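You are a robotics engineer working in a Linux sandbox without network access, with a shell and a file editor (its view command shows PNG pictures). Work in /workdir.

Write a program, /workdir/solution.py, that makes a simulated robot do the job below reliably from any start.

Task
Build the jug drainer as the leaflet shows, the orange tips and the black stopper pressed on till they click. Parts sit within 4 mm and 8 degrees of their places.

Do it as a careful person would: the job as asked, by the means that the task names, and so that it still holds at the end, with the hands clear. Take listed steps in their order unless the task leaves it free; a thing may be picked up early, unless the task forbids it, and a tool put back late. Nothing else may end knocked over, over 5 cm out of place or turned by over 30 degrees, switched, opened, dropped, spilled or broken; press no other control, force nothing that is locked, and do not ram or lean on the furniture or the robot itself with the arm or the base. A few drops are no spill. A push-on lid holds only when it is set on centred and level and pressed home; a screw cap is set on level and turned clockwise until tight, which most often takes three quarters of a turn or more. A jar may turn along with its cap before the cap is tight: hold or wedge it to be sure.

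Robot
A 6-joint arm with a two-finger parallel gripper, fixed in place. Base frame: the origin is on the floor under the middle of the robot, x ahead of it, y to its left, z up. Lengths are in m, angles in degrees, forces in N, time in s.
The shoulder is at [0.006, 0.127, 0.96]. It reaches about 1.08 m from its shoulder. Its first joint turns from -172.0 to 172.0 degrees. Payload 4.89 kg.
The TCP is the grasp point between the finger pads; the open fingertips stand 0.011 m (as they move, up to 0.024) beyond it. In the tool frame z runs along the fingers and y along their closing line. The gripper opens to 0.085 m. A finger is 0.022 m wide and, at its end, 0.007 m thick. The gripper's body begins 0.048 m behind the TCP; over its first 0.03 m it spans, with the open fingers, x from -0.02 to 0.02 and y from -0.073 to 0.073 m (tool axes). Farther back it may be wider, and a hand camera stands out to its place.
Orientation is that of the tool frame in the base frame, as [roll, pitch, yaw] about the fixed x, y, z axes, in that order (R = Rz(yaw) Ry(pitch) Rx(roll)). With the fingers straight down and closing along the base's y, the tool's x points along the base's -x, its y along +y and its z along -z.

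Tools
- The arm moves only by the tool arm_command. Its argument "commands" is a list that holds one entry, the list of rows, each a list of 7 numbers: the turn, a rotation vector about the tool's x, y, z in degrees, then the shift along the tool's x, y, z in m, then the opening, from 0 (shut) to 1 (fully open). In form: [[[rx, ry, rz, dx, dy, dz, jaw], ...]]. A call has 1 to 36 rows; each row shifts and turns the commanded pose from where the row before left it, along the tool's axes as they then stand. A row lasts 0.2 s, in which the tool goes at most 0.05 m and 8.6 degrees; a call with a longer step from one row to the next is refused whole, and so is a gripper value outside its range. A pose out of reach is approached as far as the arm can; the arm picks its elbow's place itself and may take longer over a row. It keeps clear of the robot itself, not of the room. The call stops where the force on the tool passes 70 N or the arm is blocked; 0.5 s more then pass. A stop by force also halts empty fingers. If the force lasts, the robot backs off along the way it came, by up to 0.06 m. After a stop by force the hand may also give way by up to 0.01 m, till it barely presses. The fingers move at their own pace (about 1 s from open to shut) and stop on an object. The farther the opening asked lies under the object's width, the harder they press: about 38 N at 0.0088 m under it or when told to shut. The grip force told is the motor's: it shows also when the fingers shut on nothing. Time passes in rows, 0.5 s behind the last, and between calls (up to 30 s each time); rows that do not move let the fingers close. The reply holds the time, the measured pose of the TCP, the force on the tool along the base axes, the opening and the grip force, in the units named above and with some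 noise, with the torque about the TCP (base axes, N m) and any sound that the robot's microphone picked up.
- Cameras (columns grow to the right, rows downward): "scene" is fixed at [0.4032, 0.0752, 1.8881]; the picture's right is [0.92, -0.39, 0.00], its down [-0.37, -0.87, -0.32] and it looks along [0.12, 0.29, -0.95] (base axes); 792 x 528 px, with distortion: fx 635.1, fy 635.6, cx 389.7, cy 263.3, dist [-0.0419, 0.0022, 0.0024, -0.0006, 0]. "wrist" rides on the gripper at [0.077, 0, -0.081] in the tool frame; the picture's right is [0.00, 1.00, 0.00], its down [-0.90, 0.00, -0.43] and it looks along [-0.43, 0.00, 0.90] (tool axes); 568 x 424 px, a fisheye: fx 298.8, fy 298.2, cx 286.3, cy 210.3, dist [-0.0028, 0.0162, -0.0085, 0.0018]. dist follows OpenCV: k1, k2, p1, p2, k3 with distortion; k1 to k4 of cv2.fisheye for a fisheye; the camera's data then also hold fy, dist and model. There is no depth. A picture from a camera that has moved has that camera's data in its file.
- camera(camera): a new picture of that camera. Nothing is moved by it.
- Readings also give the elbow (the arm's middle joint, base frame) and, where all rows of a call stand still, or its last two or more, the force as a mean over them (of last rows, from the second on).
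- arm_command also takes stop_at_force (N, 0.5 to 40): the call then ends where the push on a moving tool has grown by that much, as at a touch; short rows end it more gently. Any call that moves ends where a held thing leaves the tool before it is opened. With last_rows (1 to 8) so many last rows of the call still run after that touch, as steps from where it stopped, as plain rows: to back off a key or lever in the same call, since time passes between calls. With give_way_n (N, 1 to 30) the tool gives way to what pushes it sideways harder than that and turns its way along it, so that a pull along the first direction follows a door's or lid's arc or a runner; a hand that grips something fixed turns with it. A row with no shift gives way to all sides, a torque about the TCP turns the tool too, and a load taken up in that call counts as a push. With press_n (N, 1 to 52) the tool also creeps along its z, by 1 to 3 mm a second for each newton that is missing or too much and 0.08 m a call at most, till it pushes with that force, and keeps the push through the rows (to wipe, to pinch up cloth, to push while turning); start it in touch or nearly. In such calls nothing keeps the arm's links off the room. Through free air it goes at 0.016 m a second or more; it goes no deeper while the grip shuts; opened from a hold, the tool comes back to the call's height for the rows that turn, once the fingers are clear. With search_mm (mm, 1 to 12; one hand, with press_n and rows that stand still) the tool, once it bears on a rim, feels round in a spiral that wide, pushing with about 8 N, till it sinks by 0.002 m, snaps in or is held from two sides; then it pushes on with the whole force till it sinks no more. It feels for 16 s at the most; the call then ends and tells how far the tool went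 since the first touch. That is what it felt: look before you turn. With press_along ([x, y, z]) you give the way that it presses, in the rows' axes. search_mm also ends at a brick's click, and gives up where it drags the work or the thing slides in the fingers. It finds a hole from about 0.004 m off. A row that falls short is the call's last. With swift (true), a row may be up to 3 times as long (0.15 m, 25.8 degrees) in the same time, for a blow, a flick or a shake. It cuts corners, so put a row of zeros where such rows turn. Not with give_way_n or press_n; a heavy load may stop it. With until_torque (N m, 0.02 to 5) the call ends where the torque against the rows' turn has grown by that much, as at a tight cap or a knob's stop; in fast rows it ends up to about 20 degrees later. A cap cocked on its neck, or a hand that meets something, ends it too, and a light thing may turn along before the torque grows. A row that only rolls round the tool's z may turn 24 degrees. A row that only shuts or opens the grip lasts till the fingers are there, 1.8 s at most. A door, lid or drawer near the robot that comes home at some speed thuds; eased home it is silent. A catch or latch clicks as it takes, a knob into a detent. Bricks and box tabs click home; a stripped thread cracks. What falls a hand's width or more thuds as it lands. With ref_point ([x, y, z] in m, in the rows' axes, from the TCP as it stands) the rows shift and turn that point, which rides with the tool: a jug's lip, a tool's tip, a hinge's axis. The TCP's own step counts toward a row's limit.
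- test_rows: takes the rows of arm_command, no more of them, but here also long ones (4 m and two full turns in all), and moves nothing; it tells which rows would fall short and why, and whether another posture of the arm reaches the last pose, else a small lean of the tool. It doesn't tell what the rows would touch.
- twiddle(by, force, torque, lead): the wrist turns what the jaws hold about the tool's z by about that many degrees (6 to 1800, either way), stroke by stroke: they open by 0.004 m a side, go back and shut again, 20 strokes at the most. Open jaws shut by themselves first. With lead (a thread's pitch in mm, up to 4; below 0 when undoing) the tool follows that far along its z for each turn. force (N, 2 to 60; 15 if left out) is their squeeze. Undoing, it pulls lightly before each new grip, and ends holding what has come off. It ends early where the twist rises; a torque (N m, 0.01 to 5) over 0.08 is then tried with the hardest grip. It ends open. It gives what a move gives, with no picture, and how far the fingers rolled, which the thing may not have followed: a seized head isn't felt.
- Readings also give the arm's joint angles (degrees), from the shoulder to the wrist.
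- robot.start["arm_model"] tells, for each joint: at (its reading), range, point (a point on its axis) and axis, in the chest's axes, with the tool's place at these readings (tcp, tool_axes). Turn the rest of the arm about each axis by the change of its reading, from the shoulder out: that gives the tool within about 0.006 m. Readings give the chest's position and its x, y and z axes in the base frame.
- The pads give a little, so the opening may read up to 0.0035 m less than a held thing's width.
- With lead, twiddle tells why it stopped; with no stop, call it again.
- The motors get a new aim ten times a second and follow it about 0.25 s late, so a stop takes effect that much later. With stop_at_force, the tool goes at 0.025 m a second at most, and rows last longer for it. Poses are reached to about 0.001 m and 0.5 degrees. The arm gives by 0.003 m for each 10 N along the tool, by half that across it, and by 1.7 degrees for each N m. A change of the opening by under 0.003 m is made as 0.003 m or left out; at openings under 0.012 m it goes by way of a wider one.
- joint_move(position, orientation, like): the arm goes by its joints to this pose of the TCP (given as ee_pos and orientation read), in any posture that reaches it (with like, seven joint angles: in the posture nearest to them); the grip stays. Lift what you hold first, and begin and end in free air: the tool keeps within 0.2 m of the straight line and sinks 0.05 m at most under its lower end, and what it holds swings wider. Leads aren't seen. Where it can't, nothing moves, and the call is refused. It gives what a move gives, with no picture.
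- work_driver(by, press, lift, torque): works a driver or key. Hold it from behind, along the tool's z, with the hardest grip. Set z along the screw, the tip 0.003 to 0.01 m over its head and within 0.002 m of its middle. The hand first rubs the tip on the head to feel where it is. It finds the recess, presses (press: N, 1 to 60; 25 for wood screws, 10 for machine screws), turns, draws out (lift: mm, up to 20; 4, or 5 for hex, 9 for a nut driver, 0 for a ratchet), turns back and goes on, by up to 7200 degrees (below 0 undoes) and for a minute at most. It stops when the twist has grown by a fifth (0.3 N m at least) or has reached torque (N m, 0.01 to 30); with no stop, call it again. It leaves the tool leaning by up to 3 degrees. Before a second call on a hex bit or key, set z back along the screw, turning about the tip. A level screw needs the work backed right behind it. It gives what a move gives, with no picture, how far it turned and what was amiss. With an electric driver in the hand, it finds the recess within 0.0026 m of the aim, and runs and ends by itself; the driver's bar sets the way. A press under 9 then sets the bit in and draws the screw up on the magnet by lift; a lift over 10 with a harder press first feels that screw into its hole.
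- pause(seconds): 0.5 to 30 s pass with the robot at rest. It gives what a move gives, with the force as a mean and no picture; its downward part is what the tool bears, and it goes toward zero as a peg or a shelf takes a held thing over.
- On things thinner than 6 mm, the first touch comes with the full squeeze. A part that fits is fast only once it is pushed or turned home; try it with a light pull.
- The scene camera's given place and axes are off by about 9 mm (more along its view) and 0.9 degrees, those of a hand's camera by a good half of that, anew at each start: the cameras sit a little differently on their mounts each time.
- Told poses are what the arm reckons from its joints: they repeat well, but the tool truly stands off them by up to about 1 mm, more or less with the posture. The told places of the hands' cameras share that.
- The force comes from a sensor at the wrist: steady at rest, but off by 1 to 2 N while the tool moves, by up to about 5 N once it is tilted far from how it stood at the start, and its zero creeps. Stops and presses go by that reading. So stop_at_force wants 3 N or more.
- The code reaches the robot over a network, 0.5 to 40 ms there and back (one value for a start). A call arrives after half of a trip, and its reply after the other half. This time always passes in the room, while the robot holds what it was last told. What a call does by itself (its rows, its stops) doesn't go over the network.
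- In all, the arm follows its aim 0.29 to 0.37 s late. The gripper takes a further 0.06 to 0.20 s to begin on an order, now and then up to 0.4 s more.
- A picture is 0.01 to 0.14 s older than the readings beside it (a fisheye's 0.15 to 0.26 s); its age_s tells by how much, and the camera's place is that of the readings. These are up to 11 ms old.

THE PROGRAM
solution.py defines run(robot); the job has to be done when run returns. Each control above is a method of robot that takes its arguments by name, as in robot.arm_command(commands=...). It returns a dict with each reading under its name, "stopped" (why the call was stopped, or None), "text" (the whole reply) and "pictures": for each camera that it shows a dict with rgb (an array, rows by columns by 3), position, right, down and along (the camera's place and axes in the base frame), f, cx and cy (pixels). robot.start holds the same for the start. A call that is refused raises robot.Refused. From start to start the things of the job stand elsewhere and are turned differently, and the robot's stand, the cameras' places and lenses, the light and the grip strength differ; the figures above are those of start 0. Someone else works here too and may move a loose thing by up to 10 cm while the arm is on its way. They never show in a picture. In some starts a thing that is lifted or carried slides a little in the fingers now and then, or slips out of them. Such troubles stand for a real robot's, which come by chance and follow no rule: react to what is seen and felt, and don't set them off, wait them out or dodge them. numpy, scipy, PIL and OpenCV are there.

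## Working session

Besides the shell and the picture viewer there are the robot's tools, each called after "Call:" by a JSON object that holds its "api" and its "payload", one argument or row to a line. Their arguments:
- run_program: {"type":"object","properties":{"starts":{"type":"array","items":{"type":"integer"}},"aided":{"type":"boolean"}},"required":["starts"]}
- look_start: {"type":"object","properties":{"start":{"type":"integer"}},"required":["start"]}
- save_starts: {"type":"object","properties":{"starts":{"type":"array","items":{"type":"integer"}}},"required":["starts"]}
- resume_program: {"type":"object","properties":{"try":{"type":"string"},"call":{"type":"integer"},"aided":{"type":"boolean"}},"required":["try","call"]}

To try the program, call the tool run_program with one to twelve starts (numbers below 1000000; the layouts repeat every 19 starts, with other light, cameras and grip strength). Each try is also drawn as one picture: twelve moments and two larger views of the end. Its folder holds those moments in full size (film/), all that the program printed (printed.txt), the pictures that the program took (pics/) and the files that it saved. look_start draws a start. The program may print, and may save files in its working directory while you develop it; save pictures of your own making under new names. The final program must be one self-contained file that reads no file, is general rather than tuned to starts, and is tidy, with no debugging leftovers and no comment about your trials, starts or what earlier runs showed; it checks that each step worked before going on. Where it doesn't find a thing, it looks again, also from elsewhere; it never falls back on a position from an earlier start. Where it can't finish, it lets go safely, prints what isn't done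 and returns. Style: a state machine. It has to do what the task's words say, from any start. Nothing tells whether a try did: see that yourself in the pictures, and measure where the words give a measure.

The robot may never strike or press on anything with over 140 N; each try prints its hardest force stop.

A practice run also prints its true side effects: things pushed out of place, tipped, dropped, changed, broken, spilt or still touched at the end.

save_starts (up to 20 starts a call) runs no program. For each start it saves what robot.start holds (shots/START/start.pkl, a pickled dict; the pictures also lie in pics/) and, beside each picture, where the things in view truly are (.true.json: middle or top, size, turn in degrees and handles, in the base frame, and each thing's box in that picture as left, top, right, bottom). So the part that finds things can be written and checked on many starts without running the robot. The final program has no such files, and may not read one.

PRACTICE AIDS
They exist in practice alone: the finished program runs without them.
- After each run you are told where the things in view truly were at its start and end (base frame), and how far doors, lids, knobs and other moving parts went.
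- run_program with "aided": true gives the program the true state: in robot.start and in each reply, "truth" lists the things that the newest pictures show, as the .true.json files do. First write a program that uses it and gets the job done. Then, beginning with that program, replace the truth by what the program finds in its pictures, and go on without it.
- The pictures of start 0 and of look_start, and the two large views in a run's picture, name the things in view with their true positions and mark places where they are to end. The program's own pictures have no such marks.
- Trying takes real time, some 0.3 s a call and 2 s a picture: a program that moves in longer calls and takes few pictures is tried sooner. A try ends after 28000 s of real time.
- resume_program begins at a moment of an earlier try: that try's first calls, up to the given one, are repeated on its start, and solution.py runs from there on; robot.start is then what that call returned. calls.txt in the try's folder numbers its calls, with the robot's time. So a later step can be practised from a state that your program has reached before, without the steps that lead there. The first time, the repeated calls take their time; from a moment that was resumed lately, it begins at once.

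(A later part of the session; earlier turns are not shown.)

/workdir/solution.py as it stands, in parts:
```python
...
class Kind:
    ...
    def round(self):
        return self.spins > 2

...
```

Call:
{"api": "run_program", "payload": {
  "starts": [111,112,113],
  "aided": false
}}

```text
start 111: the program ran to its end; ended at 1066 s after 588 calls; force stops 0; side effects: none; picture: runs/033_start111/film.png
truly, at the start (base frame, m): jug drainer base middle [0.502, 0.573, 0.732], turned -45.0 degrees; jug post middle [0.198, 0.911, 0.794], turned -129.0 degrees; splash collar middle [0.154, 0.856, 0.724], turned -129.0 degrees; lid hoop middle [0.7, 0.262, 0.764], turned 135.0 degrees; jug post middle [0.265, 0.858, 0.794], turned -129.0 degrees; splash collar middle [0.222, 0.803, 0.724], turned -129.0 degrees; lid hoop middle [0.658, 0.304, 0.764], turned 135.0 degrees; jug post middle [0.333, 0.804, 0.794], turned -129.0 degrees; splash collar middle [0.289, 0.749, 0.724], turned -129.0 degrees; lid hoop middle [0.615, 0.346, 0.764], turned 135.0 degrees; drain disc middle [0.838, 0.15, 0.723], turned -178.0 degrees; spoon holder middle [0.699, 0.413, 0.754], turned 45.0 degrees; holder divider middle [0.763, 0.349, 0.764], turned 135.0 degrees; post tip middle [0.108, 0.798, 0.73], turned -129.0 degrees; post tip middle [0.176, 0.745, 0.73], turned -129.0 degrees; post tip middle [0.243, 0.691, 0.73], turned -129.0 degrees
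truly, at the end (base frame, m): jug drainer base middle [0.502, 0.573, 0.732], turned -45.0 degrees; jug post middle [0.451, 0.688, 0.805], turned -136.0 degrees; splash collar middle [0.45, 0.688, 0.759], turned -136.0 degrees; lid hoop middle [0.405, 0.594, 0.776], turned 135.0 degrees; jug post middle [0.534, 0.604, 0.805], turned -132.0 degrees; splash collar middle [0.534, 0.605, 0.759], turned -140.0 degrees; lid hoop middle [0.381, 0.618, 0.775], turned 135.0 degrees; jug post middle [0.617, 0.521, 0.805], turned -133.0 degrees; splash collar middle [0.617, 0.521, 0.759], turned -141.0 degrees; lid hoop middle [0.355, 0.644, 0.775], turned 135.0 degrees; drain disc middle [0.455, 0.544, 0.743], turned 178.0 degrees; spoon holder middle [0.517, 0.481, 0.765], turned 135.0 degrees; holder divider middle [0.517, 0.48, 0.779], turned 135.0 degrees; post tip middle [0.451, 0.688, 0.881], turned -128.0 degrees; post tip middle [0.534, 0.604, 0.881], turned -135.0 degrees; post tip middle [0.617, 0.521, 0.881], turned -90.0 degrees
The jug drainer is built.

start 112: the program ran to its end; ended at 946 s after 502 calls; force stops 0; side effects: none; picture: runs/033_start112/film.png
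truly, at the start (base frame, m): jug drainer base middle [0.467, 0.396, 0.732], turned -45.0 degrees; jug post middle [0.15, 0.736, 0.794], turned -129.0 degrees; splash collar middle [0.106, 0.681, 0.724], turned -129.0 degrees; lid hoop middle [0.665, 0.085, 0.764], turned 135.0 degrees; jug post middle [0.217, 0.681, 0.794], turned -129.0 degrees; splash collar middle [0.173, 0.627, 0.724], turned -129.0 degrees; lid hoop middle [0.622, 0.127, 0.764], turned 135.0 degrees; jug post middle [0.284, 0.627, 0.794], turned -129.0 degrees; splash collar middle [0.239, 0.572, 0.724], turned -129.0 degrees; lid hoop middle [0.58, 0.17, 0.764], turned 135.0 degrees; drain disc middle [0.859, 0.019, 0.723], turned 69.0 degrees; spoon holder middle [0.663, 0.236, 0.754], turned 45.0 degrees; holder divider middle [0.727, 0.172, 0.764], turned 135.0 degrees; post tip middle [0.059, 0.624, 0.73], turned -129.0 degrees; post tip middle [0.126, 0.57, 0.73], turned -129.0 degrees; post tip middle [0.192, 0.515, 0.73], turned -129.0 degrees
truly, at the end (base frame, m): jug drainer base middle [0.466, 0.396, 0.732], turned -45.0 degrees; jug post middle [0.415, 0.511, 0.805], turned -136.0 degrees; splash collar middle [0.415, 0.51, 0.759], turned -132.0 degrees; lid hoop middle [0.371, 0.415, 0.775], turned 135.0 degrees; jug post middle [0.498, 0.428, 0.805], turned -126.0 degrees; splash collar middle [0.498, 0.428, 0.759], turned -137.0 degrees; lid hoop middle [0.347, 0.439, 0.776], turned 135.0 degrees; jug post middle [0.581, 0.344, 0.805], turned -152.0 degrees; splash collar middle [0.582, 0.344, 0.759], turned -135.0 degrees; lid hoop middle [0.318, 0.467, 0.775], turned 135.0 degrees; drain disc middle [0.42, 0.366, 0.743], turned 69.0 degrees; spoon holder middle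 [0.481, 0.304, 0.765], turned 135.0 degrees; holder divider middle [0.481, 0.304, 0.779], turned 135.0 degrees; post tip middle [0.415, 0.511, 0.881], turned -122.0 degrees; post tip middle [0.498, 0.428, 0.881], turned -115.0 degrees; post tip middle [0.581, 0.344, 0.881], turned -149.0 degrees
The jug drainer is built.

start 113: the program ran to its end; ended at 937 s after 503 calls; force stops 0; side effects: none; picture: runs/033_start113/film.png
truly, at the start (base frame, m): jug drainer base middle [0.557, 0.561, 0.732], turned -45.0 degrees; jug post middle [0.304, 0.913, 0.794], turned -142.0 degrees; splash collar middle [0.249, 0.87, 0.724], turned -142.0 degrees; lid hoop middle [0.781, 0.259, 0.764], turned 141.0 degrees; jug post middle [0.357, 0.845, 0.794], turned -142.0 degrees; splash collar middle [0.302, 0.802, 0.724], turned -142.0 degrees; lid hoop middle [0.735, 0.296, 0.764], turned 141.0 degrees; jug post middle [0.41, 0.778, 0.794], turned -142.0 degrees; splash collar middle [0.355, 0.734, 0.724], turned -142.0 degrees; lid hoop middle [0.688, 0.334, 0.764], turned 141.0 degrees; drain disc middle [0.825, 0.178, 0.732], turned -3.0 degrees; spoon holder middle [0.764, 0.409, 0.754], turned 51.0 degrees; holder divider middle [0.834, 0.352, 0.764], turned 141.0 degrees; post tip middle [0.191, 0.824, 0.73], turned -142.0 degrees; post tip middle [0.244, 0.756, 0.73], turned -142.0 degrees; post tip middle [0.297, 0.689, 0.73], turned -142.0 degrees
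truly, at the end (base frame, m): jug drainer base middle [0.557, 0.561, 0.732], turned -45.0 degrees; jug post middle [0.504, 0.675, 0.805], turned -154.0 degrees; splash collar middle [0.504, 0.676, 0.759], turned -135.0 degrees; lid hoop middle [0.461, 0.58, 0.775], turned 135.0 degrees; jug post middle [0.588, 0.593, 0.805], turned -152.0 degrees; splash collar middle [0.588, 0.593, 0.759], turned -152.0 degrees; lid hoop middle [0.434, 0.605, 0.775], turned 135.0 degrees; jug post middle [0.672, 0.51, 0.805], turned -143.0 degrees; splash collar middle [0.673, 0.51, 0.759], turned -153.0 degrees; lid hoop middle [0.408, 0.631, 0.775], turned 135.0 degrees; drain disc middle [0.51, 0.531, 0.743], turned -10.0 degrees; spoon holder middle [0.573, 0.468, 0.765], turned 136.0 degrees; holder divider middle [0.573, 0.468, 0.779], turned 135.0 degrees; post tip middle [0.504, 0.675, 0.881], turned -155.0 degrees; post tip middle [0.588, 0.593, 0.881], turned -135.0 degrees; post tip middle [0.672, 0.51, 0.881], turned -142.0 degrees
The jug drainer is built.
```

```bash
cd /workdir; cat dev/check.py; python3 dev/check.py $(ls runs | grep ^033_); for d in runs/033_*; do echo $d; cat $d/printed.txt; grep -c pause $d/calls.txt; done
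```

```text
import re,sys,glob,json,numpy as np,cv2
ims=[]
for d in sys.argv[1:]:
    f=sorted(glob.glob(f'/workdir/runs/{d}/pics/*_wrist.png'),key=lambda p:int(p.split('/')[-1].split('_')[0]))
    im=cv2.imread(f[-1]);cv2.putText(im,d,(5,410),0,.7,(0,0,255),2);ims.append(im)
    c=open(f'/workdir/runs/{d}/calls.txt').read()
    print(d,'pauses (= slips recovered):',len(re.findall('pause',c)),'| calls',len(c.splitlines()))
while len(ims)%3: ims.append(ims[0]*0)
cv2.imwrite('/workdir/view/a.png',np.vstack([np.hstack(ims[i:i+3]) for i in range(0,len(ims),3)]))
033_start111 pauses (= slips recovered): 1 | calls 588
033_start112 pauses (= slips recovered): 0 | calls 502
033_start113 pauses (= slips recovered): 0 | calls 503
runs/033_start111
The jug drainer is built.
1
runs/033_start112
The jug drainer is built.
0
runs/033_start113
The jug drainer is built.
0
```

View /workdir/runs/033_start111/film.png

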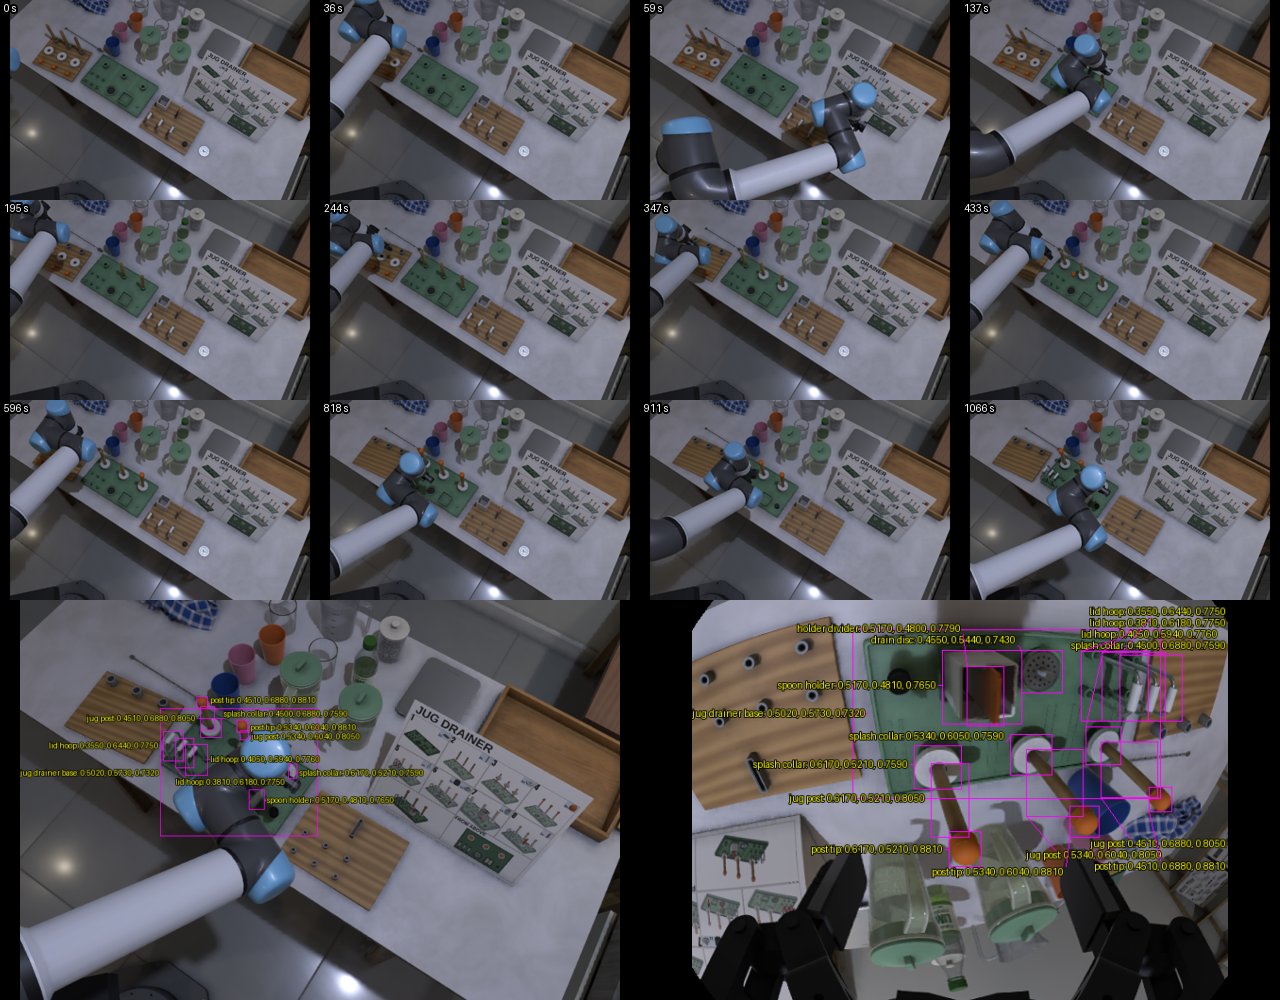

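View /workdir/view/a.png

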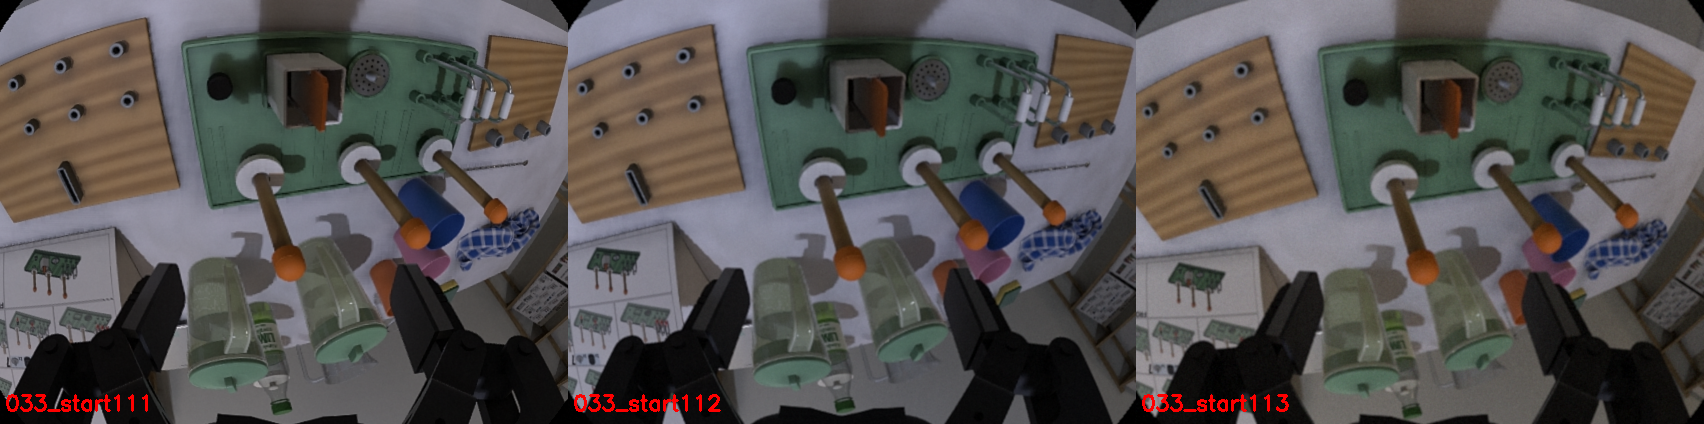

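```bash
cd /workdir; for d in runs/032_* runs/033_*; do echo "$d clicks: $(grep -ci click $d/calls.txt) thuds: $(grep -ci thud $d/calls.txt)"; done; grep -n -B3 -A2 pause runs/033_start111/calls.txt | cut -c1-220; ls runs/033_start111; python3 - <<'E'
import numpy as np
# true end places in each base's frame, mm
D={111:([.502,.573],[[.451,.688],[.534,.604],[.617,.521],[.405,.594],[.381,.618],[.355,.644],[.455,.544],[.517,.481],[.517,.480]]),
112:([.466,.396],[[.415,.511],[.498,.428],[.581,.344],[.371,.415],[.347,.439],[.318,.467],[.420,.366],[.481,.304],[.481,.304]]),
113:([.557,.561],[[.504,.675],[.588,.593],[.672,.510],[.461,.580],[.434,.605],[.408,.631],[.510,.531],[.573,.468],[.573,.468]])}
c=s=np.sqrt(.5);R=np.array([[c,-s],[s,c]])
for k,(b,p) in D.items(): print(k,np.round(((np.array(p)-b)*1000)@R.T,1).tolist())
E
grep -n "seats=" solution.py
```

```text
runs/032_start104 clicks: 0 thuds: 0
runs/032_start105 clicks: 0 thuds: 0
runs/032_start106 clicks: 0 thuds: 0
runs/032_start107 clicks: 0 thuds: 0
runs/032_start108 clicks: 0 thuds: 0
runs/032_start109 clicks: 0 thuds: 0
runs/032_start110 clicks: 0 thuds: 0
runs/033_start111 clicks: 0 thuds: 0
runs/033_start112 clicks: 0 thuds: 0
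runs/033_start113 clicks: 0 thuds: 0
236-236 417.6 s arm_command
237-237 419.4 s arm_command
238-238 420.8 s arm_command
239:239 423.3 s pause
240-240 424.9 s arm_command
241-241 425.9 s arm_command
calls.txt
film
film.png
pics
printed.txt
solution.py
111 [[-117.4, 45.3], [0.7, 44.5], [118.1, 44.5], [-83.4, -53.7], [-117.4, -53.7], [-154.1, -53.7], [-12.7, -53.7], [75.7, -54.4], [76.4, -55.2]]
112 [[-117.4, 45.3], [-0.0, 45.3], [118.1, 44.5], [-80.6, -53.7], [-114.6, -53.7], [-154.9, -54.4], [-11.3, -53.7], [75.7, -54.4], [75.7, -54.4]]
113 [[-118.1, 43.1], [-0.7, 44.5], [117.4, 45.3], [-81.3, -54.4], [-118.1, -55.9], [-154.9, -55.9], [-12.0, -54.4], [77.1, -54.4], [77.1, -54.4]]
302:    seats=[(x, y, FLOOR) for x, y in POST_SOCKETS], entry=24, checked_above=90, least_score=0.52,
309:    seats=[(x, y, 44) for x, y in POST_SOCKETS], entry=126, let_go=68, reversible=True, least_score=0.55,
314:    seats=[(x, y, FLOOR + 140) for x, y in POST_SOCKETS], entry=10, clicks=True,
321:    seats=[(x, y, FLOOR) for x, y in HOOP_SOCKETS], entry=15, checked_above=18, spins=2, least_score=0.6,
329:    seats=[(*PEG, FLOOR)], entry=10, clicks=True, least_score=0.65,
336:    seats=[(*WELL, FLOOR)], entry=8, holes=(16, 17.7, 4),
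342:    seats=[(*FRAME, FLOOR)], entry=13.5, checked_above=15, spins=2, fits_upside_down=True, least_score=0.5,
352:    seats=[(*FRAME, FLOOR + 4)], entry=66, checked_above=70, spins=2, reversible=True, least_score=0.38,
```

```bash
cd /workdir; grep -n -i "click" solution.py; grep -n "^POST_SOCKETS\|^HOOP_SOCKETS\|^PEG\|^WELL\|^FRAME\|PEG, WELL" solution.py; sed -n 1625,1672p solution.py; cmp solution.py runs/033_start111/solution.py && echo same
```

```text
166:    clicks: bool = False              # it has to be pressed on
314:    seats=[(x, y, FLOOR + 140) for x, y in POST_SOCKETS], entry=10, clicks=True,
329:    seats=[(*PEG, FLOOR)], entry=10, clicks=True, least_score=0.65,
1090:        self.clicked = False
1101:        self.clicked |= any(sound in str(reply.get("heard")) for sound in ("snap", "click"))
1180:        self.clicked = False
1226:    set_down or shove and is located anew; one that has not clicked passes through press_home. A slip leads
1458:                return self.press_home if kind.clicks else self.verify
1472:        for seat in self.open_seats_near(part.middle, 5) if kind.clicks else []:
1596:        doubts = (abs(slips) / (40, 1, 200, 60, 150, 1)).sum(1) * (5 if kind.clicks else 1)
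1626:        engaged = rim - 1.7 if kind.clicks else min(0.55 * rim, 22)
1632:            return hand.clicked or height() < 4 or height() + plan.slide < engaged
1648:            if not kind.let_go and not hand.clicked:
1649:                hand.press(30 if kind.clicks else 8)
1652:            return self.press_home if kind.clicks and not hand.clicked else self.verify
1675:        hand.clicked = False
1681:        if hand.clicked or touched and height < 2:
1798:            if part.seat is None or part.kind.clicks or part.kind is POST and part.seat in capped:
287:POST_SOCKETS = [(118, 45), (0, 45), (-118, 45)]
288:HOOP_SOCKETS = [(-155, -54), (-118, -54), (-81, -54)]
289:WELL, FRAME, PEG = (-12, -54), (76, -54), (148, -54)
        goal, rim = plan.end @ plan.grip, kind.entry - kind.let_go
        engaged = rim - 1.7 if kind.clicks else min(0.55 * rim, 22)

        def height():
            return origin(hand.pose)[2] - origin(goal)[2]

        def is_in():
            return hand.clicked or height() < 4 or height() + plan.slide < engaged

        def lower(aim):
            return hand.move(shift(-(plan.slide + 6) * Z) @ aim, 2.5, touch=5)

        touched = lower(goal)
        touch = height()
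        for step, twist in self.HOPS if kind.jig and self.insertions == 1 else ():
            if touched and not is_in():
                aim = shift(step * hand.across) @ plan.end @ turn(Z, twist) @ plan.grip
                hand.rise(4)
                hand.move(shift((touch + 3) * Z) @ aim)
                touched = lower(aim)
        if touched and not is_in() and (self.insertions == 2 or not kind.jig):
            hand.press(10, search_mm=4)
        if (touched or kind.let_go) and is_in():
            if not kind.let_go and not hand.clicked:
                hand.press(30 if kind.clicks else 8)
            self.part.pose = self.seat_pose(kind, self.seat)
            self.release()
            return self.press_home if kind.clicks and not hand.clicked else self.verify
        slid = max(touch - rim, -plan.slide)
        plan.grip, plan.slide = shift(slid * plan.end[2, :3]) @ plan.grip, plan.slide + slid
        hand.rise(rim + slid + 9 - height(), 8)
        self.insertions += 1
        if self.insertions < 3:
            return self.align
        plan.end, plan.final = plan.start, False
        return self.set_down

    def release(self):
        self.hand.open(self.plan.opening)
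        self.hand.aim = self.hand.pose
        self.hand.rise(50)

    def press_home(self):
        """Presses the part on from above with the shut fingers, and feels how high it then stands."""
        hand, part = self.hand, self.part
        top = apply(self.seat_pose(self.kind, self.seat), 2 * self.kind.middle)
        tools = shift(top + fingertip(0) * Z) @ turn(Z, np.arange(0, 360, 30)) @ turn(Y, 180)
        tool = tools[self.terrain(without=part).cost(tools, 0, 0).argmin()]
same
```

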